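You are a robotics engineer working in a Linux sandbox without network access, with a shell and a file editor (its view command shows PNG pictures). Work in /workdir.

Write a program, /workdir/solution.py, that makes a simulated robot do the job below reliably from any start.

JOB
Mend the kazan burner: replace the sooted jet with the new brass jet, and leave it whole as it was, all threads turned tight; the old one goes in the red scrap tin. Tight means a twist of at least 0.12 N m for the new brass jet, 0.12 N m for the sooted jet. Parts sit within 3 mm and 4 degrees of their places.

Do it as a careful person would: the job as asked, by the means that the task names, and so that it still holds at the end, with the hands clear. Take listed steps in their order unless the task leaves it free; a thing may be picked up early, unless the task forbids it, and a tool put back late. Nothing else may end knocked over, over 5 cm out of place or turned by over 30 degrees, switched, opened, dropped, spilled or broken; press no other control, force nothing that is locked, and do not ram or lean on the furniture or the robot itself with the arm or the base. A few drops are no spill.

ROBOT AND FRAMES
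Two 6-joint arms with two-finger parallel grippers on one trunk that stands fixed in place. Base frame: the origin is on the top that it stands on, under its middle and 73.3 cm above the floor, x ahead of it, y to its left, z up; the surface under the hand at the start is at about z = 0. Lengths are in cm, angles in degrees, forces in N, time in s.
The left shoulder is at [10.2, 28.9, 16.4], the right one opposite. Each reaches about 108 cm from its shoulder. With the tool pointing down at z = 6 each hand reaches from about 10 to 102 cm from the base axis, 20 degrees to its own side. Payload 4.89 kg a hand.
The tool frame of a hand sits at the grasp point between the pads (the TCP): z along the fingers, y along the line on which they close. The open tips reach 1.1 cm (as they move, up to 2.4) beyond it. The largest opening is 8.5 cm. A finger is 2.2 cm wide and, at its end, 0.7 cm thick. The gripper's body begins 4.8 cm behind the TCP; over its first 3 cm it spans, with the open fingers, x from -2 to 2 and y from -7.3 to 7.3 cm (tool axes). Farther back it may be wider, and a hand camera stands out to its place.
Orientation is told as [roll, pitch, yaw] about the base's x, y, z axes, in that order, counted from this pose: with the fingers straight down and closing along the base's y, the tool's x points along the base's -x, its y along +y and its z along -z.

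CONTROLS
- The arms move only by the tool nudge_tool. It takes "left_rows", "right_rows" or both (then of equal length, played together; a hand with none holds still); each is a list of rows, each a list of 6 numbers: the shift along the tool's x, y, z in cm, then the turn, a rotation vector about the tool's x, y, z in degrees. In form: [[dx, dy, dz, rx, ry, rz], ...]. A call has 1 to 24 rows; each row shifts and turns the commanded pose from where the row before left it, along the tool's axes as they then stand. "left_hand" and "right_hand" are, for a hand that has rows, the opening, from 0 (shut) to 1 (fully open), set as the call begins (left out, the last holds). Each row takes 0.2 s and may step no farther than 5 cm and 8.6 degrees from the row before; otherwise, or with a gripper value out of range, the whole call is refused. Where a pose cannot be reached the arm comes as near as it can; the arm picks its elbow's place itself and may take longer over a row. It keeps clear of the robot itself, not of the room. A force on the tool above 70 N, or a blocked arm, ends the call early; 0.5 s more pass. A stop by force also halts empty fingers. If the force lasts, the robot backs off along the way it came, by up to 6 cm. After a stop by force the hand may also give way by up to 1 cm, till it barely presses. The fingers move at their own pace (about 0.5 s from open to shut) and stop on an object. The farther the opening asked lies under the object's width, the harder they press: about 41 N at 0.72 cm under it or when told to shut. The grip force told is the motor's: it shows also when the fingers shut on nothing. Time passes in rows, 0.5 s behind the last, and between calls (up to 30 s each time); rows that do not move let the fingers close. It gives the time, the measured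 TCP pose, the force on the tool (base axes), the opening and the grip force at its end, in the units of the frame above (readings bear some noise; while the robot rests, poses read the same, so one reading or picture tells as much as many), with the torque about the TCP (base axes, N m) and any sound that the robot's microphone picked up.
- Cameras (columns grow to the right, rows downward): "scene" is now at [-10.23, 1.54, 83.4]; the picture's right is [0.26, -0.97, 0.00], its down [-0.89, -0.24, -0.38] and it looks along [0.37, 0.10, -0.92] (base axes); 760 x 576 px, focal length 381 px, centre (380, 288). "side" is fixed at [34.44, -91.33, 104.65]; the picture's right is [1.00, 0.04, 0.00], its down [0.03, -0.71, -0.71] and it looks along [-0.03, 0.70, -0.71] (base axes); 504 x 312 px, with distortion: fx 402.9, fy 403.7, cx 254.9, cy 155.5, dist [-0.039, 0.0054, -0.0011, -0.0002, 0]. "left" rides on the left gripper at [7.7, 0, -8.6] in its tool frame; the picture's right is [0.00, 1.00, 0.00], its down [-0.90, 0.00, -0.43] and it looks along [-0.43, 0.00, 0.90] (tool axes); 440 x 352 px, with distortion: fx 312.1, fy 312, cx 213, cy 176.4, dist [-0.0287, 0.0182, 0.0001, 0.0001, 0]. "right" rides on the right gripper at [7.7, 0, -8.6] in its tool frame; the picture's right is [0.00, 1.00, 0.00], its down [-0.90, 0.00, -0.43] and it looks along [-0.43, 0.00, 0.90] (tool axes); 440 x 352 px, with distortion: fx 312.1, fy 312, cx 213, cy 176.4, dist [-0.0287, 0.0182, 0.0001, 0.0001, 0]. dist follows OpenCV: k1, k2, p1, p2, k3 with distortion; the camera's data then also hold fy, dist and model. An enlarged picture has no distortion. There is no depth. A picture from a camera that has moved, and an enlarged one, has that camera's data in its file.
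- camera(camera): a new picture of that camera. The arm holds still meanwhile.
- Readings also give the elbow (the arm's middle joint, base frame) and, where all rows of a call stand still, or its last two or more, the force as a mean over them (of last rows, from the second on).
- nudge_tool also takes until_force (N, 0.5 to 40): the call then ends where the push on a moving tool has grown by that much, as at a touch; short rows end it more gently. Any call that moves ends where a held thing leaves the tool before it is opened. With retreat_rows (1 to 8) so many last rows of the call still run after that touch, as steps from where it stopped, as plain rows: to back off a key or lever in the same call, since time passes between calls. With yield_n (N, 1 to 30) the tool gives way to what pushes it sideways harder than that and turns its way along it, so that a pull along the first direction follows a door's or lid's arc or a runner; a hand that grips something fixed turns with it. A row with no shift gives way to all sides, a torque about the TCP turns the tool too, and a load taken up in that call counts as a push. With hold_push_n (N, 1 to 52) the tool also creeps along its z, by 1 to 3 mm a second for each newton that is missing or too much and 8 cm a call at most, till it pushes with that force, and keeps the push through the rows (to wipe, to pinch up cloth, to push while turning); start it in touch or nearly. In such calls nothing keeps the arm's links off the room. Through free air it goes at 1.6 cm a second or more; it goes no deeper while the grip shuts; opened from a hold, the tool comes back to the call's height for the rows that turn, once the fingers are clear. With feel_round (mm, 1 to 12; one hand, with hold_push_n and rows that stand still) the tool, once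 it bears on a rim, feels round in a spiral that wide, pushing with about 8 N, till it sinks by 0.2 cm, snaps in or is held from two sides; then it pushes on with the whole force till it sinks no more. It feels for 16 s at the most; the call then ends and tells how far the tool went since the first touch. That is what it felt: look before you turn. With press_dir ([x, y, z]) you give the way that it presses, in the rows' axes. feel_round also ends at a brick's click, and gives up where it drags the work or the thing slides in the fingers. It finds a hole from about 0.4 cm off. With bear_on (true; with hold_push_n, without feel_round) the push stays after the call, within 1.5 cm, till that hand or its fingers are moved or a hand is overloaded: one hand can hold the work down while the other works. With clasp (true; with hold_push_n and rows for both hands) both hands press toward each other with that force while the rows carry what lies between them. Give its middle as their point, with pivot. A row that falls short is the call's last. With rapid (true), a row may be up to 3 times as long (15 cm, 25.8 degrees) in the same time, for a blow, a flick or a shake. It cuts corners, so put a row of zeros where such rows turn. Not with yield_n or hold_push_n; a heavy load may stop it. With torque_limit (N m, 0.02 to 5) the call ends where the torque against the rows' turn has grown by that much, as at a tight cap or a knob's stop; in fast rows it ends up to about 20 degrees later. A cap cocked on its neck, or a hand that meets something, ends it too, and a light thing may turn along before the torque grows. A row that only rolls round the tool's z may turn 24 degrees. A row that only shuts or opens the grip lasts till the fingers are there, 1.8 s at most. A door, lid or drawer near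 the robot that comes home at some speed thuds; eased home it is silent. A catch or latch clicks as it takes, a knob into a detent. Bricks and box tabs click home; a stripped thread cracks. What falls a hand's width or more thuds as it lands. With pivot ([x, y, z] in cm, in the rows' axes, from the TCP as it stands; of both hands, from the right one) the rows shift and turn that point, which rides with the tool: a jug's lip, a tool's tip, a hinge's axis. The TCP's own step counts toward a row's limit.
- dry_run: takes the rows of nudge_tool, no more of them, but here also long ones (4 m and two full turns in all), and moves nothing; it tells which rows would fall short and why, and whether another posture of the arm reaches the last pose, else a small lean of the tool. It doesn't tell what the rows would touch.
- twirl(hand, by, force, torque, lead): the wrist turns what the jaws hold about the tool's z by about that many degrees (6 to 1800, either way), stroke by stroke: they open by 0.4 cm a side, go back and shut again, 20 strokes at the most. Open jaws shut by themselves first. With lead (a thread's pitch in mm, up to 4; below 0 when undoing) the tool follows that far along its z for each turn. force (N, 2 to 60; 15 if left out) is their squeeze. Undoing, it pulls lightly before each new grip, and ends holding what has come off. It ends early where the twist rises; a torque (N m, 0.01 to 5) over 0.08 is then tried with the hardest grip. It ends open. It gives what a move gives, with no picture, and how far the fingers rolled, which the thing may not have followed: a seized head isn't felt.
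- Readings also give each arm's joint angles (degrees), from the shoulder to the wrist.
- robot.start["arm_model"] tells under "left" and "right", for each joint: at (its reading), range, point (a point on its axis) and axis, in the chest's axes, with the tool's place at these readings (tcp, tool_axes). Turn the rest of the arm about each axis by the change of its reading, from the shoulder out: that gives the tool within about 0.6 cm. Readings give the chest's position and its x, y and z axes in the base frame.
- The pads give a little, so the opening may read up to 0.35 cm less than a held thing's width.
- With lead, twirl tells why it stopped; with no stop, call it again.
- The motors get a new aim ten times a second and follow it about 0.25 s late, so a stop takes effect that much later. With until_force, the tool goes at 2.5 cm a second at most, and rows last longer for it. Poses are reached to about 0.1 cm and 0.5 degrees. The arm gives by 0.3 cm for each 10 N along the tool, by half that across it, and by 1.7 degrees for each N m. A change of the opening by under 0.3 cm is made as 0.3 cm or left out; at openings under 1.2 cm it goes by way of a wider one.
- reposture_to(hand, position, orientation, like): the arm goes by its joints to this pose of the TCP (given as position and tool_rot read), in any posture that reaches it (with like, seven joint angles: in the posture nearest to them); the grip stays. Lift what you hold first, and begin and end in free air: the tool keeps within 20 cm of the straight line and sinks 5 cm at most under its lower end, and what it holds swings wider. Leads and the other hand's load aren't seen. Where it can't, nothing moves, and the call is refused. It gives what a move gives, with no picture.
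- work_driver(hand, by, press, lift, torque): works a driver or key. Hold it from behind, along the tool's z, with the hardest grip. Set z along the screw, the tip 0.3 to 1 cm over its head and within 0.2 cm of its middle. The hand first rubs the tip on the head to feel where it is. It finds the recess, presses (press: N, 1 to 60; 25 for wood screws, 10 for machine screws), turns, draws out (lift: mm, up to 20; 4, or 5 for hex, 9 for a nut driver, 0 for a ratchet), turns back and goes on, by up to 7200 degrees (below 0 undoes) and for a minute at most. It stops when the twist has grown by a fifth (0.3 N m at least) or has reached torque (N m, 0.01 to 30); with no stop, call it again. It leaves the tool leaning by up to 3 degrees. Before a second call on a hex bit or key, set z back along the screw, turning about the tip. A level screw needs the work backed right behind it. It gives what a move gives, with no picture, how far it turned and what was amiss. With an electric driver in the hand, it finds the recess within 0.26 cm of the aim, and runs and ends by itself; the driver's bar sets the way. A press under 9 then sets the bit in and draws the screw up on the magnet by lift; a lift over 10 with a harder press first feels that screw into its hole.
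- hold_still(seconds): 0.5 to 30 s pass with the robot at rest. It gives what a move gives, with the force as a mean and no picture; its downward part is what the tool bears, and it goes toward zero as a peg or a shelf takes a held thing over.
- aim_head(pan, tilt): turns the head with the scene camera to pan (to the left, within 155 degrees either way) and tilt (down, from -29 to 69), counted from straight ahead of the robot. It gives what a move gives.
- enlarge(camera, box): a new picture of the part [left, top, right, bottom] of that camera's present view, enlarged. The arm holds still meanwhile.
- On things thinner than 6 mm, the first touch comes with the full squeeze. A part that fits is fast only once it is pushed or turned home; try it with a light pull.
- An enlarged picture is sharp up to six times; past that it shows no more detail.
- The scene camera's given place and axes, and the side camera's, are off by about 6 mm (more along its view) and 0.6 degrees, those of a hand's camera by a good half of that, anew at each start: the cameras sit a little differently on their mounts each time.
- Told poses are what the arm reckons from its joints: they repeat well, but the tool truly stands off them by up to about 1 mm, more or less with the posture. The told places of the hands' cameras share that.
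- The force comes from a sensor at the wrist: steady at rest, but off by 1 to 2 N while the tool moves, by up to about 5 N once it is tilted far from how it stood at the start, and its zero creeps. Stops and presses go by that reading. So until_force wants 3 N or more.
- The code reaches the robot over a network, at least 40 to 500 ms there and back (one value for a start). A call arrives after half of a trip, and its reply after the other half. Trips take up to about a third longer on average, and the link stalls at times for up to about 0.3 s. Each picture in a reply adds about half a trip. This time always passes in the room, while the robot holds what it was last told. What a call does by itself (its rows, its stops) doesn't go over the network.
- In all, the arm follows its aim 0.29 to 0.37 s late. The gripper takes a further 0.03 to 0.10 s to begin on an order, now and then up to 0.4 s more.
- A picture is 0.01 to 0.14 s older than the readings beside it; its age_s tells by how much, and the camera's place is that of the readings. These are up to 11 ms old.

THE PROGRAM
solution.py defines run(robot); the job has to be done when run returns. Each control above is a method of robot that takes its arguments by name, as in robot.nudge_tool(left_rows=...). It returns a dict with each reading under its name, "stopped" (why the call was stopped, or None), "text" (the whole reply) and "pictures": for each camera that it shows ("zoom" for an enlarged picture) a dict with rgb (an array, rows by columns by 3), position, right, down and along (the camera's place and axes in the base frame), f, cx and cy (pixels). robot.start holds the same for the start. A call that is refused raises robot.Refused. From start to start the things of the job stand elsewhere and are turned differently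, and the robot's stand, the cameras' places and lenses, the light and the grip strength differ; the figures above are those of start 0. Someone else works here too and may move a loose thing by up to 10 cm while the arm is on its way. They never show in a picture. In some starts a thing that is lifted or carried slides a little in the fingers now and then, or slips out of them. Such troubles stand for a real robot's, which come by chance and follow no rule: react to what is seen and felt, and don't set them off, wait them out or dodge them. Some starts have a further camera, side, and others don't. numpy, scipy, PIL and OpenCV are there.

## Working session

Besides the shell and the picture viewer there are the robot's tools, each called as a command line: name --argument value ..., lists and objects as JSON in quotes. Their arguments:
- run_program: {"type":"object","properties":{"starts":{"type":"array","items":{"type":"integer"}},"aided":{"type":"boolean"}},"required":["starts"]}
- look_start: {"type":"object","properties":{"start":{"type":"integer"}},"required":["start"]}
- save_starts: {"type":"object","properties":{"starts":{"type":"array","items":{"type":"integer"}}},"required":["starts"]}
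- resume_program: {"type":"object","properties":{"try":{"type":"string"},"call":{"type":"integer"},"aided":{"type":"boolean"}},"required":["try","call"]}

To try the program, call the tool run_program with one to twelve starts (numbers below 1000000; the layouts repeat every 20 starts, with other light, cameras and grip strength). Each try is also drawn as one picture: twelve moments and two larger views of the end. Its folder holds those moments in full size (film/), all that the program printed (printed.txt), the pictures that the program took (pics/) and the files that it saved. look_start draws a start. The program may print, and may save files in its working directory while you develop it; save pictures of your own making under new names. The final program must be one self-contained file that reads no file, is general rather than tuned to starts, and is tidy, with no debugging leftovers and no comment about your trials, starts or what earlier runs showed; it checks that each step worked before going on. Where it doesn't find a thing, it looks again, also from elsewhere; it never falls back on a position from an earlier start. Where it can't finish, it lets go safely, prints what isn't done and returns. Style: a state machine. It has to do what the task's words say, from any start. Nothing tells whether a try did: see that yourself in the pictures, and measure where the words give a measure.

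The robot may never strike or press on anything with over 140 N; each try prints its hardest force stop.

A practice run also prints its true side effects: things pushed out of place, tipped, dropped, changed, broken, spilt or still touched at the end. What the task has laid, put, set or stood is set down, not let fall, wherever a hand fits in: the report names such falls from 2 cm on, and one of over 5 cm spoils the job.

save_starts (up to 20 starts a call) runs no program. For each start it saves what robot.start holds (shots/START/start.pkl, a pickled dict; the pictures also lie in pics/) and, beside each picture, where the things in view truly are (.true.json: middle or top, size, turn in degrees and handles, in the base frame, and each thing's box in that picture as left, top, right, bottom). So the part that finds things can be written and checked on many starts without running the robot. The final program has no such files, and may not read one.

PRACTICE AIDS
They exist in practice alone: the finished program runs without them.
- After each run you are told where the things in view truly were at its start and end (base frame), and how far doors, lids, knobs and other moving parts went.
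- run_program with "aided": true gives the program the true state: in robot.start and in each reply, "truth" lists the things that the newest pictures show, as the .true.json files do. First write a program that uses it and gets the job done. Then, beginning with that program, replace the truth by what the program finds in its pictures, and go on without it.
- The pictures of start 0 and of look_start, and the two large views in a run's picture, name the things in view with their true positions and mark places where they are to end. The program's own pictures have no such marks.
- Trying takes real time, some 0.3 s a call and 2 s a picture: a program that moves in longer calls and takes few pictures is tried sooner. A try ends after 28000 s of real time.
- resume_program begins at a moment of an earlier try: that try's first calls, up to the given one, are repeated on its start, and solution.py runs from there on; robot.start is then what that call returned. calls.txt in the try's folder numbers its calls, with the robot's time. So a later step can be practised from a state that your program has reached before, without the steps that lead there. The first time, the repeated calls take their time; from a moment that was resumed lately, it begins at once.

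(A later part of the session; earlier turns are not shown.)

```bash
cd /workdir; cat src/s2_models.py
```

```text
# -------------------------------------------------------------------------------------- models

def tip_reach(opening):
    """How far the fingertips stand beyond the TCP."""
    return np.interp(opening, [0, 1.3, 3.5, 4.5, 6, 8.5], [2.42, 2.45, 2.31, 2.19, 1.9, 1.09])


@functools.lru_cache(maxsize=None)
def hand_shape(opening):
    """The gripper with its camera and the wrist behind it, in the tool frame."""
    y, tip, both = opening / 2, tip_reach(opening), (90, 270)
    knee = -6.2 - 0.3 * opening
    finger = [(y, tip - 4.2), (y + 1.35, tip - 4.2), (y + 1.35, tip - 0.7), (y + 0.7, tip - 0.55),
              (y + 0.7, tip), (y, tip)]
    links = [(0.5, -9), (6.4, knee - 0.9), (6.9, knee + 0.6), (y + 3, tip - 4.4), (y + 1.3, tip - 4.1),
             (y, tip - 4.1), (0.5, -4.8)]
    return Shape(Slabs(finger, 2.2, both, 0.45), Slabs(links, 3.8, both, 0.9),
                 Slabs(box(0, 4.2, -10, -4.8), 4.0, both, 1.6),
                 Slabs([(3, -12.8), (8.6, -11.4), (9.9, -9.9), (8.3, -8.1), (6.5, -9)], 2.8, spacing=1.0),
                 Slabs(box(-5.3, -3, -12.3, -8.1), 3.6, spacing=1.2),
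                 Turned([(-1, -30), (4.6, -30), (4.6, -17), (3.9, -16), (3.9, -9.8), (-1, -9.8)], 2.5))


class Grip(namedtuple('Grip', 'tool opening width depth lean cost')):
    """The tool's pose in a thing's frame, the opening to come with and the width to end at."""


def grips(radius, height, depth, width, slack, leans=(0,), pitch=15, roll=0, aside=0.0, cost=0):
    """Grips all round a thing that close along a radius, or rolled from there.

    The fingertips pass the point at this radius and height by the depth. A leaning hand may be set
    aside, so that the point lies nearer to the leading corner of the pads.
    """
    found = []
    for angle, lean, flip in itertools.product(range(0, 360, pitch), leans, (0, 180)):
        axes = turn((angle - 90) * Z) @ turn(lean * Y) @ DOWN @ turn((flip + roll) * Z)
        point = radius * heading(angle) + height * Z + (depth - tip_reach(width)) * axes[:, 2]
        point -= aside * np.sign(round(axes[2, 0] * axes[2, 2], 3)) * axes[:, 0]
        if radius or angle < 180 or lean % 180:
            found.append(Grip(Pose(point, axes), round(width + slack, 1), width, depth, abs(lean), cost))
    return found


def edge_grips(radius, height, width, pitch=15, cost=5):
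    """Grips that come from the side, reach in to this radius and close along the thing's axis."""
    return [grip._replace(depth=1.0) for grip in grips(0, height, -radius, width, 1.4, (90,), pitch, 90, cost=cost)]


def both_ways(*leans):
    return (*leans, *(-lean for lean in leans))


class Model:
    """What is known of a kind of thing. Its frame is at the middle of its foot, z along its axis.

    seat is the height of its foot on the burner. The spare grips are for when it lies awkwardly.
    rests are the tilts at which it lies on a table, and halfways those at which it is let go when it
    cannot be set upright in one go. symmetry is the turn about its axis that leaves it as it was
    (0 for any), and a reversible thing is the same either way up. play is how far a fitted pose may
    be from a pose of rest and still be taken for it, and sure is the share of its contour that must
    be found in the pictures.
    """

    def __init__(self, name, shape, colour, seat=None, holds=(), spare=(), rests=(0, 180), halfways=(25, 45, 65, 180),
                 symmetry=0, reversible=False, play=0.26, sure=0.58):
        self.name, self.shape, self.colour, self.seat = name, shape, colour, seat
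        self.grips, self.spare_grips, self.rests, self.halfways = holds, spare, rests, halfways
        self.straight_grips = [grip for grip in holds if not grip.lean]
        self.symmetry, self.reversible, self.play, self.sure = symmetry, reversible, play, sure

    def resting(self, place, axes):
        """The pose with these axes that lies on the table with its middle over the place."""
        middle = axes @ self.shape.middle
        return Pose((place[0] - middle[0], place[1] - middle[1], -(self.shape.skin @ axes[2]).min()), axes)

    def leeway(self, pose):
        """How far the hand must draw back on the level, to let the thing sink from this pose to its rest."""
        return 1.6 * self.shape.radius * all(abs(pose.tilt - tilt) > 1 for tilt in self.rests)

    def toppled(self, pose):
        """The upright pose that the thing sinks to from a tilted one."""
        skin = pose.world(self.shape.skin)
        return pose.turned(-lean_vector(pose.axis), skin[skin[:, 2].argmin()])

    def likest(self, pose, other):
        """Of the poses with the same outline as this one, the one turned most like the other."""
        spins = [pose.spun(angle) for angle in np.arange(0, 360, 0.5 if self.shape.is_round else self.symmetry)]
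        return max(spins, key=lambda spun: np.trace(spun.R.T @ other.R))

    def overturned(self, pose):
        across = unit(np.cross(pose.axis, Z)) if 20 < pose.tilt < 160 else pose.R[:, 0]
        return pose.turned(180 * across, pose.world(self.shape.middle))


MAST = Body(Shape(Turned([(-1, 0), (5.2, 0), (5.2, 4), (3.5, 5), (3.5, 9), (-1, 9)], 1.2),
                  Slabs([(-11, 8), (8, 8), (8, 11.5), (1.5, 11.5), (-4, 30), (-8, 30), (-2.5, 11.5), (-11, 11.5)],
                        4.6, spacing=1.2)), Pose(), 'dark')
PEDESTAL = Shape(Turned(box(-1, 7.7, 0, 23), 2.0))
PLATE_HALF, PLATE_TOP = 8.3, 0.8
BASE = {
    'green': Shape(Slabs(box(-PLATE_HALF, PLATE_HALF, 0, PLATE_TOP), 2 * PLATE_HALF, spacing=0.8)),
    'dark': Shape(Slabs([(7.75, 0.6), (9.85, 0.6), (9.85, 13.1), (9.65, 13.1), (9.2, 11.8), (7.75, 11.8)], 0.8,
                        (45, 135, 225, 315))),
    'grey': Shape(Turned([(-1, 0.6), (3.3, 0.6), (3.3, 1.3), (3, 1.5), (3, 3), (1.85, 3), (1.85, 4.3), (1.55, 4.6),
                          (0.4, 4.6), (0.4, 5.5), (-1, 5.5)]),
                  Slabs(box(3, 9.6, 1, 2.6), 1.6)),
    'brass': Shape(Slabs(box(9.6, 11.2, 0.7, 2.9), 2.2))}
PIPE_NUT = np.array([10.3, 0, 2.4])

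RING = Model(
    'support ring',
    Shape(Turned(box(7.97, 9.17, 0, 1)),
          Slabs([(7.97, 1), (9.05, 1), (9.05, 3.4), (3.6, 2.3), (3.6, 1.9)], 0.5, (0, 90, 180, 270))),
    'dark', 11.8,
    grips(6.3, 2.1, 0.95, 5.45, 1.4, (0, -15, 15), 90),
    grips(6.35, 2.1, 0.95, 5.45, 1.4, both_ways(35, 55), 90)
    + grips(6.35, 2.1, 0.7, 5.45, 1.4, both_ways(127, 136, 150) + (180,), 90, aside=0.5)
    + [grip for k, grip in enumerate(edge_grips(7.2, 0.5, 1.0)) if k // 2 % 6 in (2, 3, 4)],
    symmetry=90)
CAP = Model(
    'flame cap',
    Shape(Turned([(1.8, 0.7), (3.5, 0.7), (3.5, 0), (3.9, 0), (4.2, 0.3), (4.2, 0.7), (5.3, 0.7), (5.3, 0.95),
                  (3.5, 1.22), (1.8, 1.3)])),
    'dark', 11.1,
    grips(3.28, 0.8, 0.62, 3.88, 1.2),
    grips(3.37, 0.8, 0.45, 3.88, 1.2, both_ways(22), aside=0.3)
    + grips(3.37, 0.8, 0.45, 3.85, 1.2, both_ways(50), aside=0.65)
    + grips(3.37, 0.8, 0.3, 3.75, 1.2, both_ways(125, 135, 150) + (180,), aside=0.85) + edge_grips(4.4, 0.88, 0.35))
FLAME_RING = Model(
    'flame ring',
    Shape(Turned([(4.3, 0), (4.87, 0), (5, 0.15), (5, 1.65), (4.87, 1.8), (4.3, 1.8)])),
    'brass', 10.0,
    grips(4.58, 1.5, 0.52, 0.84, 1.5),
    grips(4.58, 1.2, 0.55, 0.84, 1.5, both_ways(25, 50), aside=0.5) + edge_grips(3.9, 0.9, 1.8),
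    rests=(0, 90), halfways=(25, 45), reversible=True)
HEAD = Model(
    'burner head',
    Shape(Turned([(1.97, 0), (2.7, 0), (2.66, 5.7), (5.4, 6.5), (5.6, 6.6), (5.54, 7.8), (5.25, 7.8), (5.1, 7),
                  (1.97, 7)])),
    'grey', 3.0,
    grips(3.58, 7, 2.05, 3.88, 1.4),
    grips(3.58, 7, 1.0, 3.88, 1.4, both_ways(25), aside=0.4)
    + grips(0, 2.2, 1.3, 5.4, 1.8, (90, 115, 140, 160, 180)) + edge_grips(3.6, 6.92, 1.75),
    rests=(0, 66.2, 180), halfways=(66.2, 180), symmetry=90)
PORT_RADIUS, PORT_HEIGHT, PORT_SPAN = 2.68, 2.8, 31
JET = Shape(Turned([(0.5, 0), (1.19, 0), (1.19, 1.85), (0.7, 2.1), (0.4, 3), (0.12, 3), (0.12, 2.5),
                    (-1, 2.5), (-1, 1.2), (0.5, 1.2)], 0.3))
JET_GRIPS = (grips(0, 1.1, 0.7, 2.35, 1.4) + grips(0, 1.2, 0.3, 2.35, 1.6, (45,))
             + grips(0, 1.0, 0.75, 2.35, 1.6, (90,)) + grips(0, 1.0, 0.55, 2.35, 1.6, (70, 110, 130)))
JET_SPARE_GRIPS = grips(0, 1.1, 0.4, 2.35, 1.4, (22, 150)) + [
    grip for lean, rolls, height, width in ((90, (90,), 1.5, 2.95), (125, (90,), 1.3, 3.3),
                                            (90, (30, -30), 0.95, 2.9), (125, (30, -30), 1.0, 2.85),
                                            (90, (60, -60), 1.3, 3.25), (125, (60, -60), 1.15, 3.15))
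    for roll in rolls for grip in grips(0, height, 0.55, width, 1.2, (lean,), roll=roll, cost=7)]
NEW_JET, OLD_JET = (
    Model(name, JET, colour, 4.6, JET_GRIPS, JET_SPARE_GRIPS, rests=(0, 90, 125), halfways=(90,), play=0.33)
    for name, colour in (('new brass jet', 'brass'), ('sooted jet', 'sooty')))
TIN = Model(
    'scrap tin',
    Shape(Slabs(box(5.15, 5.42, 0.5, 2.5), 7.6, (0, 180)), Slabs(box(4.15, 4.42, 0.5, 2.5), 9.6, (90, 270)),
          Slabs(box(-5, 5, 0, 0.4), 8)),
    'red', rests=(0,), symmetry=180, play=1.0, sure=0.4)
TIN_FLOOR = 0.4
STACK = [HEAD, FLAME_RING, CAP, RING]
```

```bash
cd /workdir; cat src/s4_arm.py; cat dev/hook.py; cat dev/mkresume.py; cat build.sh
```

```text
# ----------------------------------------------------------------------------------------- arm

TOUCHED, TWISTED, SANK, LOST, BLOCKED, SHORT = 'touched', 'twisted', 'sank', 'lost', 'blocked', 'short'
STILL = [0.0] * 6
Posture = namedtuple('Posture', 'pan twist links')


class Arm:
    """One arm: its readings, its reach, and its motions through absolute poses."""
    UPPER_ARM, FOREARM, WRIST, HAND = 42.5, 39.2, 10.0, 24.2
    LINK_RADIUS, NEAREST, TWIST_LIMIT = 5.5, 26.0, 168.0
    ROWS, ROW_TURN = 24, 8.0

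    def __init__(self, robot, side):
        self.robot, self.side, self.reading = robot, side, robot.start
        model = robot.start['arm_model'][side]
        chest = Pose(robot.start['chest position'], np.array(robot.start['chest axes']).T)
        joints = chest.world(np.array(model['point']))
        self.root = joints[0]
        self.offset = (joints[6] - joints[0]) @ chest.R @ model['axis'][1]

    def read(self, name):
        return np.array(self.reading[f'{self.side}_{name}'], float)

    @property
    def tool(self):
        return Pose(self.read('position'),
                    Rotation.from_euler('xyz', self.read('tool_rot'), degrees=True).as_matrix() @ DOWN)

    @property
    def opening(self):
        return float(self.read('grip_width'))

    def posture(self, tool):
        """Shoulder pan, wrist twist and points along the outer links, or None out of reach."""
        wrist = tool.p - self.HAND * tool.axis
        away = length((wrist - self.root)[:2])
        pan = bearing(wrist - self.root) - np.degrees(np.arcsin(np.clip(self.offset / away, -1, 1)))
        ahead, aside = heading(pan), heading(pan + 90)
        link = unit(np.cross(tool.axis, aside))
        knuckle = wrist - self.WRIST * link
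        forward, upward = (knuckle - self.root) @ ahead, (knuckle - self.root) @ Z
        span = np.hypot(forward, upward)
        if (away < self.NEAREST - 8 * (tool.p[2] > 25) or length((tool.p - self.root)[:2]) < 13
                or abs(tool.axis @ aside) > 0.95 or not 16 < span < self.UPPER_ARM + self.FOREARM - 1):
            return None
        rise = np.arctan2(upward, forward) + np.arccos(
            (self.UPPER_ARM ** 2 + span ** 2 - self.FOREARM ** 2) / (2 * self.UPPER_ARM * span))
        elbow = self.root + self.UPPER_ARM * (np.cos(rise) * ahead + np.sin(rise) * Z)
        twist = np.degrees(np.arctan2(np.cross(link, tool.R[:, 0]) @ tool.axis, -link @ tool.R[:, 0]))
        joint = knuckle - self.offset * aside
        return Posture(pan, twist, np.vstack([wrist, knuckle, (knuckle + joint) / 2, joint, along(joint, elbow, 8)]))

    def attitude(self, tool):
        """The tool's lean and its spin, counted so that the wrist never winds past its stop."""
        lean = lean_vector(-tool.axis)
        spin = bearing((turn(-lean) @ tool.R @ DOWN)[:, 0])
        posture = self.posture(tool)
        middle = posture.pan + posture.twist if posture else bearing(tool.p - self.root)
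        return np.append(lean[:2], middle + wrapped(spin - middle))

    def blend(self, start, end, step, swing):
        """Poses on an arc round the shoulder from start to end, about a step and a swing apart at most."""
        first, last = (np.array([bearing(pose.p - self.root), length((pose.p - self.root)[:2]), pose.p[2],
                                 *self.attitude(pose)]) for pose in (start, end))
        change = last - first
        way = length(change[:3] * [np.radians(max(first[1], last[1])), 1, 1])
        count = max(1, int(np.ceil(max(way / step, length(change[3:]) / swing))))
        return [Pose(self.root * [1, 1, 0] + away * heading(angle) + height * Z,
                     turn([x, y, 0]) @ turn(spin * Z) @ DOWN)
                for angle, away, height, x, y, spin in np.linspace(first, last, count + 1)]

    def steps(self, poses, step):
        """The way from the present pose through these poses, row by row. None among them is a pause."""
        steps = [self.tool]
        for pose in poses:
            here = steps[-1]
            move = here.inverse() @ (pose or here)
            vector = turn_vector(move.R)
            count = max(1, int(np.ceil(max(length(move.p) / step, length(vector) / self.ROW_TURN) - 1e-6)))
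            steps += [here @ Pose(part * move.p, turn(part * vector)) for part in np.arange(1, count + 1) / count]
        return steps

    @staticmethod
    def rows(steps):
        moves = [a.inverse() @ b for a, b in zip(steps, steps[1:])]
        return [[round(float(value), 5) for value in (*move.p, *turn_vector(move.R))] for move in moves]

    def play(self, rows, opening=None, **options):
        """Plays rows and tells why they stopped, or None."""
        if opening is not None:
            options[f'{self.side}_hand'] = min(1.0, opening / 8.5)
        self.reading = self.robot.nudge_tool(**{f'{self.side}_rows': rows}, **options)
        reason = self.reading['stopped']
        kinds = (('left the tool', LOST), ('torque', TWISTED), ('it sank', SANK), ('as much as was asked', TOUCHED))
        return next((kind for words, kind in kinds if words in reason), BLOCKED) if reason else None

    def is_at(self, pose):
        miss = self.tool.inverse() @ pose
        return length(miss.p) < 1.2 and length(turn_vector(miss.R)) < 5

    def follow(self, poses, step, opening=None, **options):
        """Moves through the poses and tells why it did not get to the last, or None."""
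        steps = self.steps(poses, step)
        for first in range(0, len(steps) - 1, self.ROWS):
            part = steps[first:first + self.ROWS + 1]
            stop = self.play(self.rows(part), opening, **options)
            if stop is None and not self.is_at(part[-1]):
                stop = self.play([STILL])
            if stop or not self.is_at(part[-1]):
                return stop or SHORT
        return None

    def settle(self, pose):
        """Takes out what is left of the error after a longer move."""
        return self.follow([pose, None], 1.0)

    def rise(self, by, to=0, opening=None):
        """Goes straight up by a distance, and to a height at least."""
        self.follow([self.tool + max(by, to - self.tool.p[2]) * Z], 2.0, opening)

    def set_fingers(self, opening):
        self.play([STILL] * 2, opening)
        return self.opening

    def feel_round(self):
        """Feels for the place where the held thing sinks in, and tells whether it found one."""
        return self.play([STILL] * 2, hold_push_n=6, feel_round=7) == SANK

    def reaches(self, poses):
        """Asks the robot whether it can pass through these poses."""
        stops = [self.tool, *filter(None, poses)]
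        path = stops[:1] + [pose for a, b in zip(stops, stops[1:]) for pose in self.blend(a, b, 40, 70)[1:]]
        kept = np.unique(np.linspace(1, len(path) - 1, self.ROWS).round().astype(int))
        rows = self.rows([path[k] for k in (0, *kept)])
        return 'fall short' not in self.robot.dry_run(**{f'{self.side}_rows': rows})['text']

    def twirl(self, **options):
        self.reading = self.robot.twirl(hand=self.side, **options)
        return self.reading['stopped'] or ''


class HandCamera:
    """The camera on an arm's gripper."""

    def __init__(self, arm):
        picture = arm.robot.start['pictures'][arm.side]
        self.arm, self.eye = arm, Eye()
        self.focus, self.centre = picture['f'], np.array([picture['cx'], picture['cy']])
        self.size = np.array(picture['rgb'].shape[1::-1])
        self.mount = arm.tool.inverse() @ camera_pose(picture)

    def aimed(self, point, distance, yaw, back, aside):
        """The tool pose that looks at a point from above, slanted back and aside by these angles."""
        axes = turn(yaw * Z) @ turn(-back * Y) @ turn(aside * X) @ np.column_stack([Y, X, -Z])
        return Pose(point - distance * axes[:, 2], axes) @ self.mount.inverse()

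    def shoot(self, point=None, radius=None):
        """A view of all that the camera sees, or enlarged round a point."""
        low, high = np.zeros(2), self.size
        if point is not None:
            local = (self.arm.tool @ self.mount).local(point)
            middle = self.centre + self.focus * local[:2] / local[2]
            half = max(self.focus * radius / local[2], 30) * self.size / self.size[1]
            low, high = np.clip(middle - half, 0, self.size - 60), np.clip(middle + half, 60, self.size)
        reply = self.arm.robot.enlarge(camera=self.arm.side, box=[int(v) for v in (*low, *high)])
        hand = Body(hand_shape(round(self.arm.opening, 1)), self.arm.tool)
        return View(reply['pictures']['zoom'], self.eye, hand)


# ---- development hook (not part of the final program)
import pickle, time, traceback
_LOG = open('log.txt', 'w')
_N = [0]
_J = [None]
_TN = {'support ring': 'kazan support ring', 'flame ring': 'brass flame ring', 'scrap tin': 'red scrap tin'}
_TRUTH = {}
def _log(*a): print(*a, file=_LOG, flush=True)
def _v(v): return '(' + ' '.join('%.2f' % x for x in v) + ')'
def _sp(p): return '%s t%.1f y%.0f' % (_v(p.p), p.tilt, p.yaw)
def _st(p): return '%s l%.1f s%.0f' % (_v(p.p), 180 - p.tilt, _J[0].arm.attitude(p)[2])
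def _wrap(cls, name, fn):
    old = getattr(cls, name)
    def new(self, *a, **k): return fn(old, self, *a, **k)
    new.__name__ = name
    setattr(cls, name, new)
def _state(old, job):
    t = time.process_time(); r = old(job)
    _log('%5.0f %-11s %-14s %-9s cpu%.1f' % (job.arm.reading['time_s'], old.__name__, job.thing.name if job.thing else '', job.goal or '', time.process_time() - t),
         ('lean %d pick %s place %s' % (job.way.grip.lean, _st(job.way.pick), _sp(job.way.target)) if old.__name__ == 'plan' and job.way else ''),
         ('w %.2f z %.2f' % (job.arm.opening, job.arm.tool.p[2]) if old.__name__ in ('grasp', 'carry') else ''))
    return r
for _n in STATES if 'STATES' in globals() else [n for n, f in vars(Job).items() if callable(f) and f.__code__.co_argcount == 1 and n not in ('run', 'choose', 'found', 'begin', 'refresh', 'errand', 'hold_on_stud', 'doubt', 'holding', 'comes_free')]:
    _wrap(Job, _n, _state)
def _play(old, arm, rows, *a, **k):
    r = old(arm, rows, *a, **k)
    if r or 'feel_round' in k: _log('        stop', r, _st(arm.tool), 'w', arm.opening, 'F', arm.read('ft_force'), 'Tz', arm.read('torque')[2], arm.reading['stopped'][:60] if r in (BLOCKED, TWISTED) else '')
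    if arm.reading.get('sound'): _log('        sound', arm.reading['sound'])
    return r
_wrap(Arm, 'play', _play)
def _follow(old, arm, poses, *a, **k):
    r = old(arm, poses, *a, **k)
    if r == SHORT: _log('        short', _st(arm.tool), 'want', _st([p for p in poses if p is not None][-1]), arm.read('joint angles'))
    return r
_wrap(Arm, 'follow', _follow)
def _twirl(old, arm, **k):
    r = old(arm, **k); _log('        twirl', k, '->', r[:50], arm.reading.get('fingers rolled'), _st(arm.tool), arm.opening); return r
_wrap(Arm, 'twirl', _twirl)
def _reaches(old, arm, poses):
    rob = arm.robot; got = []
    class P:
        def dry_run(s, **k): got.append(rob.dry_run(**k)); return got[0]
    arm.robot = P()
    try: r = old(arm, poses)
    finally: arm.robot = rob
    if not r: _log('        unreachable', _st(poses[-1]), got[0]['text'][:330].replace('\n', ' '))
    return r
_wrap(Arm, 'reaches', _reaches)
def _shoot(old, cam, *a):
    rob = cam.arm.robot; got = []
    class P:
        def enlarge(s, **k): got.append(rob.enlarge(**k)); return got[0]
    cam.arm.robot = P()
    try: v = old(cam, *a)
    finally: cam.arm.robot = rob
    for t in got[0].get('truth', []): _TRUTH[t['name']] = t
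    w = _J[0].world
    v.n = _N[0]; _N[0] += 1
    pickle.dump(dict(got[0]['pictures']['zoom'], tcp=(cam.arm.tool.p, cam.arm.tool.R), w=round(cam.arm.opening, 1), truth=got[0].get('truth'),
                     error=cam.eye.error, shift=cam.eye.shift.copy(), table=cam.eye.table, thing=_J[0].thing and _J[0].thing.name, base=w.base and (w.base.p, w.base.R),
                     poses={m.name: (p.p, p.R) for m, p in w.poses.items()}), open('v%03d.pkl' % v.n, 'wb'))
    return v
_wrap(HandCamera, 'shoot', _shoot)
_FITS = []
def _sightings(old, scout, *a, **k):
    _FITS[:] = old(scout, *a, **k); return list(_FITS)
_wrap(Scout, 'sightings', _sightings)
def _examine(old, scout, model, *a, **k):
    n = _N[0]; _FITS.clear(); r = old(scout, model, *a, **k)
    t = _TRUTH.get(_TN.get(model.name, model.name)); b = _FITS[0] if _FITS else None
    err = _v(scout.world.body(model).middle - t['centre']) if r and t else ''
    rival = next((s for s in _FITS if s.pose.axis @ b.pose.axis < .9), None)
    _log('        seen v%d-%d' % (n, _N[0] - 1), model.name, r, b and '%s ag %.2f su %.2f' % (_sp(b.pose), b.agreement, b.support), 'err', err, t and 'true t%s y%s' % (t['tilt'], t['yaw']),
         rival and 'rival t%.0f su %.2f' % (rival.pose.tilt, rival.support) or '')
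    return r
_wrap(Scout, 'examine', _examine)
def _ports(old, scout):
    n, before = _N[0], scout.world.poses[HEAD]; old(scout); t = _TRUTH.get('burner head')
    _log('        ports v%d-%d assumed %.1f read %.1f true %s' % (n, _N[0] - 1, before.yaw, scout.world.poses[HEAD].yaw, t and t['yaw']))
_wrap(Scout, 'read_ports', _ports)
def _cal(old, scout, *a):
    r = old(scout, *a); e = scout.camera.eye.error
    _log('        base', r and _sp(scout.world.base), 'eye', _v(e[:3]), _v(np.degrees(e[3:]))); return r
_wrap(Scout, 'calibrate', _cal)
def _give(old, job, reason):
    _log('give_up', repr(reason), traceback.format_exc()[-900:] if not isinstance(reason, GiveUp) else ''); return old(job, reason)
_wrap(Job, 'give_up', _give)
def run(robot):
    job = _J[0] = Job(robot)
    try: job.run()
    except Exception: _log(traceback.format_exc()); print(traceback.format_exc()[-600:])
    if job.world.free: pickle.dump(vars(job.world.free), open('free.pkl', 'wb'))
"""mkresume.py RUN VIEW 'python statements on job' : solution.py that takes up the job from the state saved with that view"""
import sys,pickle,zlib,base64,subprocess,numpy as np
run,n,code=sys.argv[1],int(sys.argv[2]),sys.argv[3]
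d=pickle.load(open('/workdir/runs/%s/v%03d.pkl'%(run,n),'rb')); d={k:d[k] for k in('error','shift','table','base','poses')}
f=pickle.load(open('/workdir/runs/%s/free.pkl'%run,'rb')); d['free']={k:(np.minimum(v,20).astype('f2') if v.ndim>1 else v) for k,v in f.items()}
subprocess.run(['/workdir/build.sh','hook']+sys.argv[4:])
open('/workdir/solution.py','a').write('''
_STATE = %r
def _start(job):
    import zlib, base64
    d = pickle.loads(zlib.decompress(base64.b64decode(_STATE))); w = job.world; eye = job.scout.camera.eye
    eye.error, eye.shift, eye.table = d['error'], d['shift'], d['table']
    M = {m.name: m for m in (*STACK, NEW_JET, OLD_JET, TIN)}
    w.base = Pose(*d['base']); w.poses = {M[k]: Pose(*p) for k, p in d['poses'].items()}
    w.free = FreeSpace.__new__(FreeSpace); vars(w.free).update({k: v.astype(float) for k, v in d['free'].items()})
    for m in M.values(): job.last_seen[m] = w.base
    job.arm.rise(8)
    %s
    return job.choose
Job.make_room = _start
_run = run
def run(robot):
    robot.start['pictures'] = {s: robot.camera(camera=s)['pictures'][s] for s in ('left', 'right')}
    _run(robot)
'''%(base64.b64encode(zlib.compress(pickle.dumps(d))).decode(),code))
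#!/bin/bash
# build.sh [dev files...]: the program, with development files appended if any are named
cd /workdir; cat src/s*.py > solution.py; for f in "$@"; do cat dev/$f.py >> solution.py; done; python3 -m py_compile solution.py
```

```bash
cd /workdir; sed -n 425,455p runs/067_start418/calls.txt | tr '\n' ';'; echo; cat dev/t15.py; cat dev/sum.sh; ls dev
```

```text
425 1053.7 s enlarge;426 1054.4 s dry_run;427 1058.9 s nudge_tool;428 1060.5 s nudge_tool;429 1061.0 s enlarge;430 1064.4 s dry_run;431 1064.9 s dry_run;432 1069.8 s nudge_tool;433 1071.2 s nudge_tool;434 1073.0 s nudge_tool;435 1075.7 s nudge_tool;436 1078.0 s nudge_tool;437 1078.5 s dry_run;438 1081.2 s nudge_tool;439 1082.7 s nudge_tool;440 1083.2 s enlarge;441 1084.0 s dry_run;442 1088.4 s nudge_tool;443 1089.9 s nudge_tool;444 1090.4 s enlarge;445 1092.7 s dry_run;446 1096.5 s nudge_tool;447 1098.0 s nudge_tool;448 1098.5 s enlarge;449 1099.4 s dry_run;450 1105.2 s nudge_tool;451 1107.3 s nudge_tool;452 1108.7 s nudge_tool;453 1109.2 s enlarge;454 1112.4 s dry_run;455 1113.0 s dry_run;
"""offline: replay of the looks at seated parts from the pictures of an unhooked run"""
exec(open('/workdir/dev/off.py').read())
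import json
run=sys.argv[1]
def pic(n,kind='zoom'):
    d=json.load(open('/workdir/runs/%s/pics/%03d_%s.json'%(run,n,kind))); d['rgb']=cv2.imread('/workdir/runs/%s/pics/%03d_%s.png'%(run,n,kind))[...,::-1].copy(); return d
start=load('/workdir/shots/0/start.pkl')
class R: pass
R.start=start
arms=[Arm(R,s) for s in('left','right')]; w=World(arms); sc=Scout(arms[0],w); eye=sc.camera.eye
ns=sorted(int(f.split('/')[-1][:3]) for f in glob.glob('/workdir/runs/%s/pics/*zoom.json'%run))
def view(n,e=eye):
    p=pic(n); return View(p,e,Body(hand_shape(8.5),camera_pose(p)@sc.camera.mount.inverse()))
re=Eye(); vs=[view(n,re) for n in ns[:2]]+[view(n) for n in ns[2:5]]
ring=sc.find_ring(vs); q=list(ns[5:10])
sc.look=lambda p,r,d,sl,yaw=None:[view(q.pop(0)) for _ in sl]
print(sc.calibrate(ring),sp(w.base),eye.error.round(4))
w.poses[TIN]=sc.sightings(TIN,vs)[0].pose; w.free=FreeSpace(vs,w.bodies())
for m in (*STACK,OLD_JET): w.poses.pop(m)
for a in sys.argv[2:]:
    name,n1,n2=a.split(','); m=globals()[name]; q[:]=[int(n1),int(n2)]*3
    free=fit(m,w.seat(m),[view(int(n1)),view(int(n2))],w.bodies(m),.7)
    ok=sc.examine(m,w.seat(m),.13); p=w.poses[m]
    print(name,n1,ok,sp(p),'off',(p.p-w.seat(m).p).round(3),'r %.3f'%length((p.p-w.base.p)[:2]),w.seated(m),'| free',sp(free))
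#!/bin/bash
# short digest of the logs of a run: only what is not routine
for d in $(ls -d /workdir/runs/$1_start* | sort -t t -k4 -n); do echo "== $(basename $d) $(tail -1 $d/log.txt | cut -c1-40) plans $(grep -c ' plan ' $d/log.txt)"; grep -n -E "SLID|DROP|lost|blocked|short|False|divert|search|drag|Traceback|Error|sound|give_up|escape" $d/log.txt | sed 's/  */ /g' | awk '{k=$2 $3; if (k!=p) print; p=k}' | head -${3:-14} | cut -c1-${2:-110}; done
drop.py
e1.py
e10.py
e11.py
e12.py
e13.py
e14.py
e15.py
e2.py
e3.py
e4.py
e5.py
e6.py
e7.py
e8.py
e9.py
hook.py
lib0.py
mkresume.py
mont.py
off.py
pr.sh
prof.py
reach.py
rect.py
seq.py
sheet.py
stat.py
sub.py
sum.sh
t1.py
t10.py
t11.py
t12.py
t13.py
t14.py
t15.py
t16.py
t17.py
t18.py
t19.py
t2.py
t3.py
t4.py
t5.py
t6.py
t7.py
t8.py
t9.py
why.py
x_drag.py
x_feel.py
x_map.py
x_near.py
x_ports.py
x_ring.py
x_stuck.py
x_survey.py
```

```bash
cd /workdir; ./build.sh hook; cat src/s6_eyes.py; cat dev/off.py
```

```text
# ------------------------------------------------------------------------------------- looking

class Scout:
    """Takes the empty hand about and finds things with its camera."""
    FIRST_LOOK = {'left': [(44, 54), (48, 14), (22, 4)], 'right': [(48, -20), (26, -20)]}
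    SECOND_LOOK = [(26, -20), (44, -10), (36, 24), (42, 40)]
    LOW, HIGH = (-2, -48, -1), (76, 76, 19)

    def __init__(self, arm, world):
        self.arm, self.world = arm, world
        self.planner, self.camera = Planner(arm, world), HandCamera(arm)

    def travel(self, end, opening=8.5):
        """Takes the empty hand over everything to a pose, and tells why it did not get there, or None."""
        route = self.planner.route(end, opening)
        if route is None:
            return SHORT
        stop = self.arm.follow(route, 4.0, opening) or self.arm.follow([end, None], 1.5)
        if stop == BLOCKED:
            self.arm.rise(6)
        return stop

    def vantages(self, point, distance, slant, yaw, earlier):
        """Tool poses from which to look at a point: handy, past the clutter and apart from earlier views."""
        middle, now = bearing(point - self.arm.root), self.arm.attitude(self.arm.tool)[2]
        yaws, options = middle + np.arange(-120, 151, 30) if yaw is None else [yaw], []
        for further, angle in itertools.product((0, 7, 14), yaws):
            tool = self.camera.aimed(point, distance + further, angle, *slant)
            eye = (tool @ self.camera.mount).p
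            flaws = sum(length(eye - view.told.p) < distance / 3 for view in earlier) * 5 * (yaw is None)
            flaws += (self.world.room(along(point, eye, 1.0)[3:]) < 1.2).sum() * (yaw is None)
            options.append((abs(angle - now) + abs(angle - middle) / 3 + 100 * further + 300 * flaws, tool))
        return [tool for _, tool in cheapest(options)]

    def look(self, point, radius, distance, slants, yaw=None):
        """Enlarged views of a point, one for each slant (back, aside) that the hand can take."""
        views = []
        for slant in slants:
            for tool in self.vantages(point, distance, slant, yaw, views):
                gaps = self.planner.gaps(tool, 8.5)
                stop = self.travel(tool) if gaps is not None and gaps.min() > 3 else SHORT
                if stop is None:
                    views.append(self.camera.shoot(point, radius))
                if stop != SHORT:
                    break
        return views

    def overview(self, places=None):
        """Views straight down on these places, from as high as the arm reaches."""
        views = []
        for place in places or self.FIRST_LOOK[self.arm.side]:
            tools = [self.camera.aimed(np.array([*place, height]), 0, 0, 0, 0) for height in (60, 55, 50)]
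            if any(self.arm.posture(tool) and self.travel(tool) is None for tool in tools):
                views.append(self.camera.shoot())
        return views

    def look_back(self):
        """A view back over the nearest clutter beyond the burner. It shows the space over a sloping face."""
        free, base = self.world.free, self.world.base.p
        places = lattice((base[0], -35, 0), (95, 45, 1), 1).reshape(-1, 3)
        foot = min(places[free.bare(places) < 0], key=lambda place: length(place - base))
        return self.look(np.array([min(foot[0] - 2, free.walls[0] - 27), foot[1] - 8, 0]), 40, 50, [(25, 0)], 180)

    def sightings(self, model, views, low=LOW, high=HIGH, guesses=(), spurned=()):
        """Poses that a thing may have in the pictures, away from the spurned places, the likeliest first."""
        if not views:
            return []
        world, others = self.world, self.world.bodies(model)
        cloud = Cloud(model.colour, views, others, world.free, low, high, spurned)
        rests = []
        for tilt in model.rests:
            poses = cloud.poses(model, tilt, model.resting((0, 0), turn(tilt * Y)).p[2], wanted=2)
            if tilt % 180 and poses:
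                middle = poses[0].world(model.shape.middle)
                poses += [poses[0].turned(angle * Z, middle) for angle in range(40, 360, 40)]
            rests += [fit(model, pose + world.floor(model, pose) * Z, views, others, 0.7, level=True) for pose in poses]
        starts = [(seen.pose, 0.3) for seen in sorted(rests, key=lambda seen: -seen.merit)[:3]]
        if model is not TIN:
            for poses in cloud.poses(model), cloud.poses(model, 0, wanted=2), cloud.poses(model, 30, wanted=1):
                starts += [(pose, 0.7) for pose in poses + [model.overturned(pose) for pose in poses[:-1]]]
        if model in STACK:
            starts.append((world.seat(model), 0.7))
        found = []
        for pose, reach in [(guess, 0.7) for guess in guesses] + starts:
            seen = fit(model, pose, views, others, reach, level=model is TIN)
            oddness = max(0, world.oddness(model, seen.pose) - 0.6 * model.play)
            if oddness < 1 and seen.agreement > 0.2 and all(length(seen.pose.p - place) > 4 for place in spurned):
                found.append((0.8 * oddness - seen.merit - 0.08 * (pose in guesses), seen))
        return [seen for _, seen in cheapest(found)]

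    def examine(self, model, expected, leniency=0.0):
        """Looks closely where a thing should be. Stores its pose and tells whether it is there.

        A fit that bears out the expected pose may be poorer by the leniency.
        """
        size, pose = model.shape.radius, expected
        for _ in range(3):
            middle = pose.world(model.shape.middle)
            views = self.look(middle, size + 1.8, max(21, 17 + 1.9 * size), [(16, 20), (16, -20)])
            if len(views) < 2:
                views += self.look(middle, size + 1.8, max(26, 22 + 1.9 * size), [(0, 0), (30, 0)])
            found = self.sightings(model, views, middle - size - 3, middle + size + 3, [pose])
            if not found:
                return False
            pose, agreement, _ = found[0]
            if model is RING:
                pose, agreement, _ = fit_spin(RING, pose, views, self.world.bodies(RING))
            if length(pose.world(model.shape.middle) - middle) < 1.8:
                break
        borne_out = length(pose.p - expected.p) < 1 and pose.axis @ expected.axis > 0.95
        if agreement < model.sure - leniency * borne_out:
            return False
        if model.reversible and pose.tilt > 90:
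            pose = model.overturned(pose)
        for rest in self.world.rests(model, pose)[:1]:
            pose = fit(model, rest, views, self.world.bodies(model), 0.25, level=True).pose
        self.world.poses[model] = model.likest(pose, expected)
        return True

    def read_ports(self):
        """Looks under the rim of the upright head, and stores how its air ports are turned."""
        pose, others = self.world.poses[HEAD], self.world.bodies(HEAD)
        views = self.look(pose.world(PORT_HEIGHT * Z), 4.5, 30, [(60, 0), (60, 0)])
        if views:
            angle = port_angle(fit(HEAD, pose, views, others, 0.25, level=True).pose, views, others)
            self.world.poses[HEAD] = pose.spun(angle or 0)

    def seek(self, model, guess, widely, leniency):
        """Seeks a lost thing round the pose where it may be, or over the whole table."""
        if widely:
            views, box = self.overview() + self.overview(self.SECOND_LOOK), (self.LOW, self.HIGH)
        else:
            views = self.look(guess.p * [1, 1, 0], 30, 52, [(0, 0), (24, 22), (24, -22)])
            box = (*(guess.p[:2] - 28), self.LOW[2]), (*(guess.p[:2] + 28), self.HIGH[2])
        spurned = []
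        for _ in range(3):
            found = self.sightings(model, views, *box, [guess], spurned)
            if not found:
                break
            if self.examine(model, found[0].pose, leniency):
                return True
            spurned.append(found[0].pose.p)
        return False

    def find_ring(self, views):
        """The pose of the support ring on the burner, or None."""
        if not views:
            return None
        poses = Cloud('dark', views, self.world.stands, None, self.LOW, self.HIGH).poses(RING, 0, RING.seat)
        found = [fit_spin(RING, pose, views, [], level=True) for pose in poses]
        return next((seen.pose for _, seen in cheapest((-s.agreement, s) for s in found if s.agreement > 0.3)), None)

    def calibrate(self, ring):
        """Solves the camera's mount and the burner's pose together, from views all round the support ring."""
        world, top = self.world, ring.world(RING.shape.middle)
        world.base, world.poses[RING] = ring + -RING.seat * Z, ring
        middle = bearing(top - self.arm.root) + 20
        views = self.look(top, 11, 31, [(0, 0), (32, 0)], middle)
        views += self.look(top, 11, 42, [(0, 0)], middle + 100) + self.look(top, 11, 31, [(0, 0)], middle - 100)
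        views += self.look(top, 11, 31, [(25, 15)], middle - 60)
        seen = fit(RING, ring, views, [], 1.0, level=True, calibrate=True) if len(views) > 2 else None
        if seen is None or seen.agreement < 0.45:
            world.base, world.poses, self.camera.eye.error = None, {}, np.zeros(6)
            return False
        ring = fit_spin(RING, seen.pose, views, [], level=True).pose
        foot = fit(RING, ring, views, [], level=True, calibrate=True).pose + -RING.seat * Z
        world.base = max((foot.spun(angle) for angle in range(0, 360, 90)),
                         key=lambda base: sum(view.read(view.share['brass'], base.world(PIPE_NUT)) for view in views))
        world.poses = {model: world.seat(model) for model in (OLD_JET, *STACK)}
        return True

    def true_up(self, stud):
        """Shifts all that is seen, so that the stud shows where the fingers have felt it."""
        world = self.world
        shift = (stud - world.base.p) * [1, 1, 0]
        if length(shift) < 0.5:
            self.camera.eye.shift += shift
            world.base += shift
            world.poses = {model: pose + shift for model, pose in world.poses.items()}
import sys,pickle,glob,time
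sys.path.insert(0,'/workdir/dev')
for f in sorted(glob.glob('/workdir/src/s*.py')): exec(compile(open(f).read(),f,'exec'))
import rect as RC
def load(f): return pickle.load(open(f,'rb'))
def mkview(f,eye,w=8.5):
    p=load(f) if isinstance(f,str) else f
    if 'dist' in p and p['dist'] is not None and np.any(p['dist']):
        K=np.array([[p['f'],0,p['cx']],[0,p.get('fy',p['f']),p['cy']],[0,0,1]]); p=dict(p,rgb=cv2.undistort(p['rgb'],K,np.array(p['dist'])))
    v=View(p,eye,Body(hand_shape(p.get('w',w)),Pose(*p['tcp']))); v.rgb=p['rgb']; return v
def draw(v,items,g=.6,s=1,others=()):
    im=cv2.resize((255*(v.rgb[...,::-1]/255.)**g).astype('u1'),None,fx=s,fy=s,interpolation=cv2.INTER_CUBIC)
    for shape,pose in items:
        pts,_,_,c=v.visible_edges(Body(shape,pose),list(others))
        for (a,b),k in zip(v.project(pose.world(pts))[0],c):
            cv2.circle(im,(int(((a+.5)*s-.5)*16),int(((b+.5)*s-.5)*16)),14,(0,255,0) if k else (255,0,255),-1,cv2.LINE_AA,4)
    return im
def grid(ims,cols,mw=1800):
    ims=[i if i.ndim==3 else np.dstack([np.uint8(np.clip(i,0,1)*255)]*3) for i in ims]
    RC.stack([ims[k:k+cols] for k in range(0,len(ims),cols)]); o=cv2.imread('/workdir/tmp/a.png')
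    if o.shape[1]>mw: cv2.imwrite('/workdir/tmp/a.png',cv2.resize(o,None,fx=mw/o.shape[1],fy=mw/o.shape[1],interpolation=cv2.INTER_AREA))
def sp(s):
    p=s.pose if hasattr(s,'pose') else s
    return '%s tilt %.1f yaw %.1f'%(np.round(p.p,2),p.tilt,p.yaw)+(' ag %.2f su %.2f'%s[1:3] if hasattr(s,'pose') else '')
def views(run,ns):
    eye=Eye(); out=[]
    for n in ns:
        p=load('/workdir/runs/%s/v%03d.pkl'%(run,n)); eye.table=p['table']; eye.error=p['error']; eye.shift=p.get('shift',np.zeros(3))
        v=mkview(p,eye); v.d=p; out.append(v)
    return out
TN={'support ring': 'kazan support ring', 'flame ring': 'brass flame ring', 'scrap tin': 'red scrap tin'}
MODELS={m.name:m for m in (RING,CAP,FLAME_RING,HEAD,NEW_JET,OLD_JET,TIN)}
def truth(v,m): return next((t for t in v.d['truth'] or [] if t['name']==TN.get(m.name,m.name)),None)
def world_of(v):
    w=World([type('A',(),dict(root=np.array([6.,s*42,16]))) for s in (1,-1)]); w.base=v.d['base'] and Pose(*v.d['base']); w.poses={MODELS[k]:Pose(*p) for k,p in v.d['poses'].items()}; return w
```

run_program --starts '[410,412,418]' --aided true

```text
start 410: the program ran to its end; ended at 1060 s after 485 calls; force stops 0; side effects: none; picture: runs/068_start410/film.png
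truly, at the start (base frame, cm): burner head middle [32.0, 10.0, 6.9], turned -90.0 degrees; brass flame ring middle [32.0, 10.0, 10.9], turned -90.0 degrees; flame cap middle [32.0, 10.0, 11.8], turned -90.0 degrees; kazan support ring middle [32.0, 10.0, 13.5], turned -90.0 degrees; new brass jet middle [25.1, -1.7, 1.2], turned 84.0 degrees; gorelka scrap top [28.4, -13.1, 0.4], turned -7.0 degrees; leaflet middle [57.0, -22.3, 13.3], turned -86.0 degrees; red scrap tin middle [28.4, -13.1, 1.3], turned -7.0 degrees
truly, at the end (base frame, cm): burner head middle [32.0, 10.0, 6.9], turned -91.0 degrees; brass flame ring middle [32.1, 10.0, 10.9], turned -91.0 degrees; flame cap middle [32.0, 9.9, 11.8], turned -91.0 degrees; kazan support ring middle [32.0, 10.0, 13.5], turned -90.0 degrees; sooted jet middle [28.4, -12.9, 1.9], turned 5.0 degrees; gorelka scrap top [28.4, -13.1, 0.4], turned -7.0 degrees; red scrap tin middle [28.4, -13.1, 1.3], turned -7.0 degrees; leaflet middle [57.0, -22.3, 13.3], turned -86.0 degrees
The burner is whole again with the new jet tight, and the old jet is in the tin.

start 412: the program ran to its end; ended at 1074 s after 462 calls; force stops 0; side effects: none; picture: runs/068_start412/film.png
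truly, at the start (base frame, cm): burner head middle [32.0, 10.0, 6.9], turned -90.0 degrees; brass flame ring middle [32.0, 10.0, 10.9], turned -90.0 degrees; flame cap middle [32.0, 10.0, 11.8], turned -90.0 degrees; kazan support ring middle [32.0, 10.0, 13.5], turned -90.0 degrees; new brass jet middle [14.1, -11.2, 1.2], turned -139.0 degrees; sooted jet middle [32.0, 10.0, 6.1], turned -90.0 degrees; gorelka scrap top [27.8, -8.6, 0.4], turned 48.0 degrees; leaflet middle [55.9, -7.2, 13.3], turned -99.0 degrees; red scrap tin middle [27.8, -8.6, 1.3], turned 48.0 degrees
truly, at the end (base frame, cm): burner head middle [32.1, 10.0, 6.9], turned -92.0 degrees; brass flame ring middle [32.0, 10.0, 10.9], turned -17.0 degrees; flame cap middle [32.0, 10.0, 11.8], turned -91.0 degrees; kazan support ring middle [32.1, 10.0, 13.5], turned -90.0 degrees; new brass jet middle [32.0, 10.0, 6.1], turned 10.0 degrees; sooted jet middle [27.9, -8.6, 1.9], turned 179.0 degrees; gorelka scrap top [27.8, -8.6, 0.4], turned 48.0 degrees; red scrap tin middle [27.8, -8.6, 1.3], turned 48.0 degrees; leaflet middle [55.9, -7.2, 13.3], turned -99.0 degrees
The burner is whole again with the new jet tight, and the old jet is in the tin.

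start 418: the program ran to its end; ended at 1342 s after 567 calls; force stops 0; side effects: none; picture: runs/068_start418/film.png
truly, at the start (base frame, cm): burner head middle [37.0, 15.0, 6.9], turned -90.0 degrees; brass flame ring middle [37.0, 15.0, 10.9], turned -90.0 degrees; flame cap middle [37.0, 15.0, 11.8], turned -90.0 degrees; kazan support ring middle [37.0, 15.0, 13.5], turned -90.0 degrees; new brass jet middle [19.5, -10.4, 1.2], turned 177.0 degrees; gorelka scrap top [34.0, -4.0, 0.4], turned -86.0 degrees; leaflet middle [61.0, -0.6, 13.3], turned -99.0 degrees; red scrap tin middle [34.0, -4.0, 1.3], turned -86.0 degrees
truly, at the end (base frame, cm): burner head middle [37.1, 15.0, 6.9], turned -89.0 degrees; brass flame ring middle [37.1, 15.1, 10.9], turned -93.0 degrees; flame cap middle [37.0, 15.0, 11.8], turned -90.0 degrees; kazan support ring middle [37.0, 15.0, 13.5], turned -90.0 degrees; sooted jet middle [34.1, -3.9, 1.9], turned 128.0 degrees; gorelka scrap top [34.0, -4.0, 0.4], turned -86.0 degrees; red scrap tin middle [34.0, -4.0, 1.3], turned -86.0 degrees; leaflet middle [61.0, -0.6, 13.3], turned -99.0 degrees
The burner is whole again with the new jet tight, and the old jet is in the tin.
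```

```bash
cd /workdir; cat > solution.py <<'E'
def run(robot):
    s = robot.start
    print(s.get('stopped'), s.get('left_position'), s.get('left_ft_force'), s.get('left_grip_width'))
E
sed -n 60,125p runs/067_start418/calls.txt | tr '\n' ';'; echo; sed -n 276,424p runs/067_start418/calls.txt | sed 's/nudge_tool/n/; s/dry_run/d/; s/enlarge/E/; s/ s / /' | tr '\n' ';'
```

```text
60 118.3 s enlarge;61 120.0 s dry_run;62 123.1 s nudge_tool;63 124.5 s nudge_tool;64 125.0 s enlarge;65 125.8 s dry_run;66 128.6 s nudge_tool;67 130.1 s nudge_tool;68 130.5 s enlarge;69 135.3 s dry_run;70 136.2 s dry_run;71 136.8 s dry_run;72 137.5 s dry_run;73 138.1 s dry_run;74 138.9 s dry_run;75 139.4 s dry_run;76 140.2 s dry_run;77 140.8 s dry_run;78 141.4 s dry_run;79 141.9 s dry_run;80 142.9 s dry_run;81 143.5 s dry_run;82 144.5 s dry_run;83 145.1 s dry_run;84 145.7 s dry_run;85 146.7 s dry_run;86 147.2 s dry_run;87 147.8 s dry_run;88 148.6 s dry_run;89 149.5 s dry_run;90 150.4 s dry_run;91 151.0 s dry_run;92 157.3 s nudge_tool;93 158.8 s nudge_tool;94 160.2 s nudge_tool;95 162.3 s nudge_tool;96 164.9 s nudge_tool;97 166.6 s nudge_tool;98 167.3 s dry_run;99 171.3 s nudge_tool;100 172.8 s nudge_tool;101 176.2 s nudge_tool;102 178.0 s nudge_tool;103 180.0 s nudge_tool;104 180.5 s dry_run;105 183.4 s nudge_tool;106 184.9 s nudge_tool;107 185.3 s enlarge;108 186.1 s dry_run;109 188.9 s nudge_tool;110 190.5 s nudge_tool;111 190.9 s enlarge;112 195.3 s dry_run;113 195.8 s dry_run;114 199.4 s nudge_tool;115 200.8 s nudge_tool;116 202.7 s nudge_tool;117 205.2 s nudge_tool;118 206.9 s nudge_tool;119 207.6 s dry_run;120 213.6 s nudge_tool;121 217.4 s nudge_tool;122 219.0 s nudge_tool;123 221.8 s nudge_tool;124 223.4 s nudge_tool;125 225.5 s nudge_tool;
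276 674.5 n;277 676.3 n;278 676.8 d;279 678.9 d;280 684.0 n;281 685.4 n;282 688.7 n;283 690.3 n;284 692.5 n;285 693.0 d;286 696.0 n;287 697.5 n;288 697.9 E;289 698.7 d;290 702.1 n;291 703.6 n;292 704.1 E;293 708.3 d;294 711.8 n;295 713.3 n;296 713.8 E;297 714.5 d;298 717.4 n;299 718.8 n;300 719.3 E;301 723.8 d;302 724.3 d;303 727.0 n;304 728.4 n;305 730.5 n;306 733.0 n;307 734.9 n;308 738.5 d;309 744.3 n;310 747.3 n;311 748.7 n;312 752.3 n;313 757.2 n;314 759.3 n;315 796.9 twirl;316 798.4 n;317 800.5 n;318 801.1 d;319 804.2 n;320 805.7 n;321 806.2 E;322 807.0 d;323 809.8 n;324 811.3 n;325 811.8 E;326 815.1 d;327 818.1 n;328 819.5 n;329 821.4 n;330 824.0 n;331 861.9 twirl;332 863.5 n;333 865.1 n;334 866.8 n;335 868.9 n;336 869.4 d;337 872.1 n;338 873.5 n;339 874.0 E;340 874.8 d;341 878.6 n;342 880.1 n;343 880.6 E;344 883.4 d;345 888.4 n;346 889.9 n;347 890.3 E;348 891.0 d;349 893.9 n;350 895.3 n;351 895.8 E;352 899.2 d;353 902.3 n;354 903.7 n;355 904.1 E;356 905.5 d;357 910.8 n;358 912.3 n;359 912.8 E;360 914.0 d;361 914.5 d;362 918.9 n;363 920.4 n;364 922.4 n;365 924.9 n;366 927.2 n;367 931.0 d;368 936.8 n;369 938.7 n;370 940.1 n;371 946.0 n;372 948.9 n;373 950.5 n;374 952.6 n;375 953.1 d;376 955.8 n;377 957.3 n;378 957.8 E;379 958.5 d;380 961.3 n;381 962.8 n;382 963.3 E;383 967.4 d;384 970.8 n;385 972.2 n;386 972.7 E;387 973.4 d;388 977.0 n;389 978.6 n;390 979.2 E;391 980.1 d;392 985.9 n;393 987.4 n;394 988.8 n;395 989.3 E;396 990.1 d;397 993.9 n;398 995.4 n;399 995.9 E;400 999.4 d;401 999.9 d;402 1004.3 n;403 1005.8 n;404 1007.8 n;405 1010.2 n;406 1011.9 n;407 1015.3 d;408 1021.1 n;409 1024.4 n;410 1025.8 n;411 1029.9 n;412 1031.5 n;413 1033.6 n;414 1034.1 d;415 1037.0 n;416 1038.5 n;417 1039.0 E;418 1039.8 d;419 1042.7 n;420 1044.2 n;421 1044.6 E;422 1047.4 d;423 1051.7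 n;424 1053.2 n;
```

resume_program --try "067_start418" --call 243 --aided true

```text
start 418: the program ran to its end; ended at 496 s after 0 calls; force stops 1, the hardest at 70 N; side effects: gorelka head is still touched; picture: runs/069_start418/film.png
truly, at the start (base frame, cm): burner head middle [37.0, 15.0, 6.9], turned -90.0 degrees; brass flame ring middle [37.0, 15.0, 10.9], turned -90.0 degrees; flame cap middle [37.0, 15.0, 11.8], turned -90.0 degrees; kazan support ring middle [37.0, 15.0, 13.5], turned -90.0 degrees; new brass jet middle [19.5, -10.4, 1.2], turned 177.0 degrees; gorelka scrap top [34.0, -4.0, 0.4], turned -86.0 degrees; leaflet middle [61.0, -0.6, 13.3], turned -99.0 degrees; red scrap tin middle [34.0, -4.0, 1.3], turned -86.0 degrees
truly, at the end (base frame, cm): burner head middle [42.4, 49.4, 4.0], turned -129.0 degrees; brass flame ring middle [60.1, 36.0, 0.9], turned -91.0 degrees; flame cap middle [36.0, 64.0, 0.7], turned -90.0 degrees; kazan support ring middle [62.2, 58.1, 1.7], turned -90.0 degrees; new brass jet middle [34.1, -20.0, 1.5], turned -155.0 degrees; sooted jet middle [37.0, 15.0, 6.1], turned -90.0 degrees; gorelka scrap top [34.0, -4.0, 0.4], turned -86.0 degrees
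None [42.37, 47.45, 8.72] [4.1, 0.7, 4.1] 3.81
```

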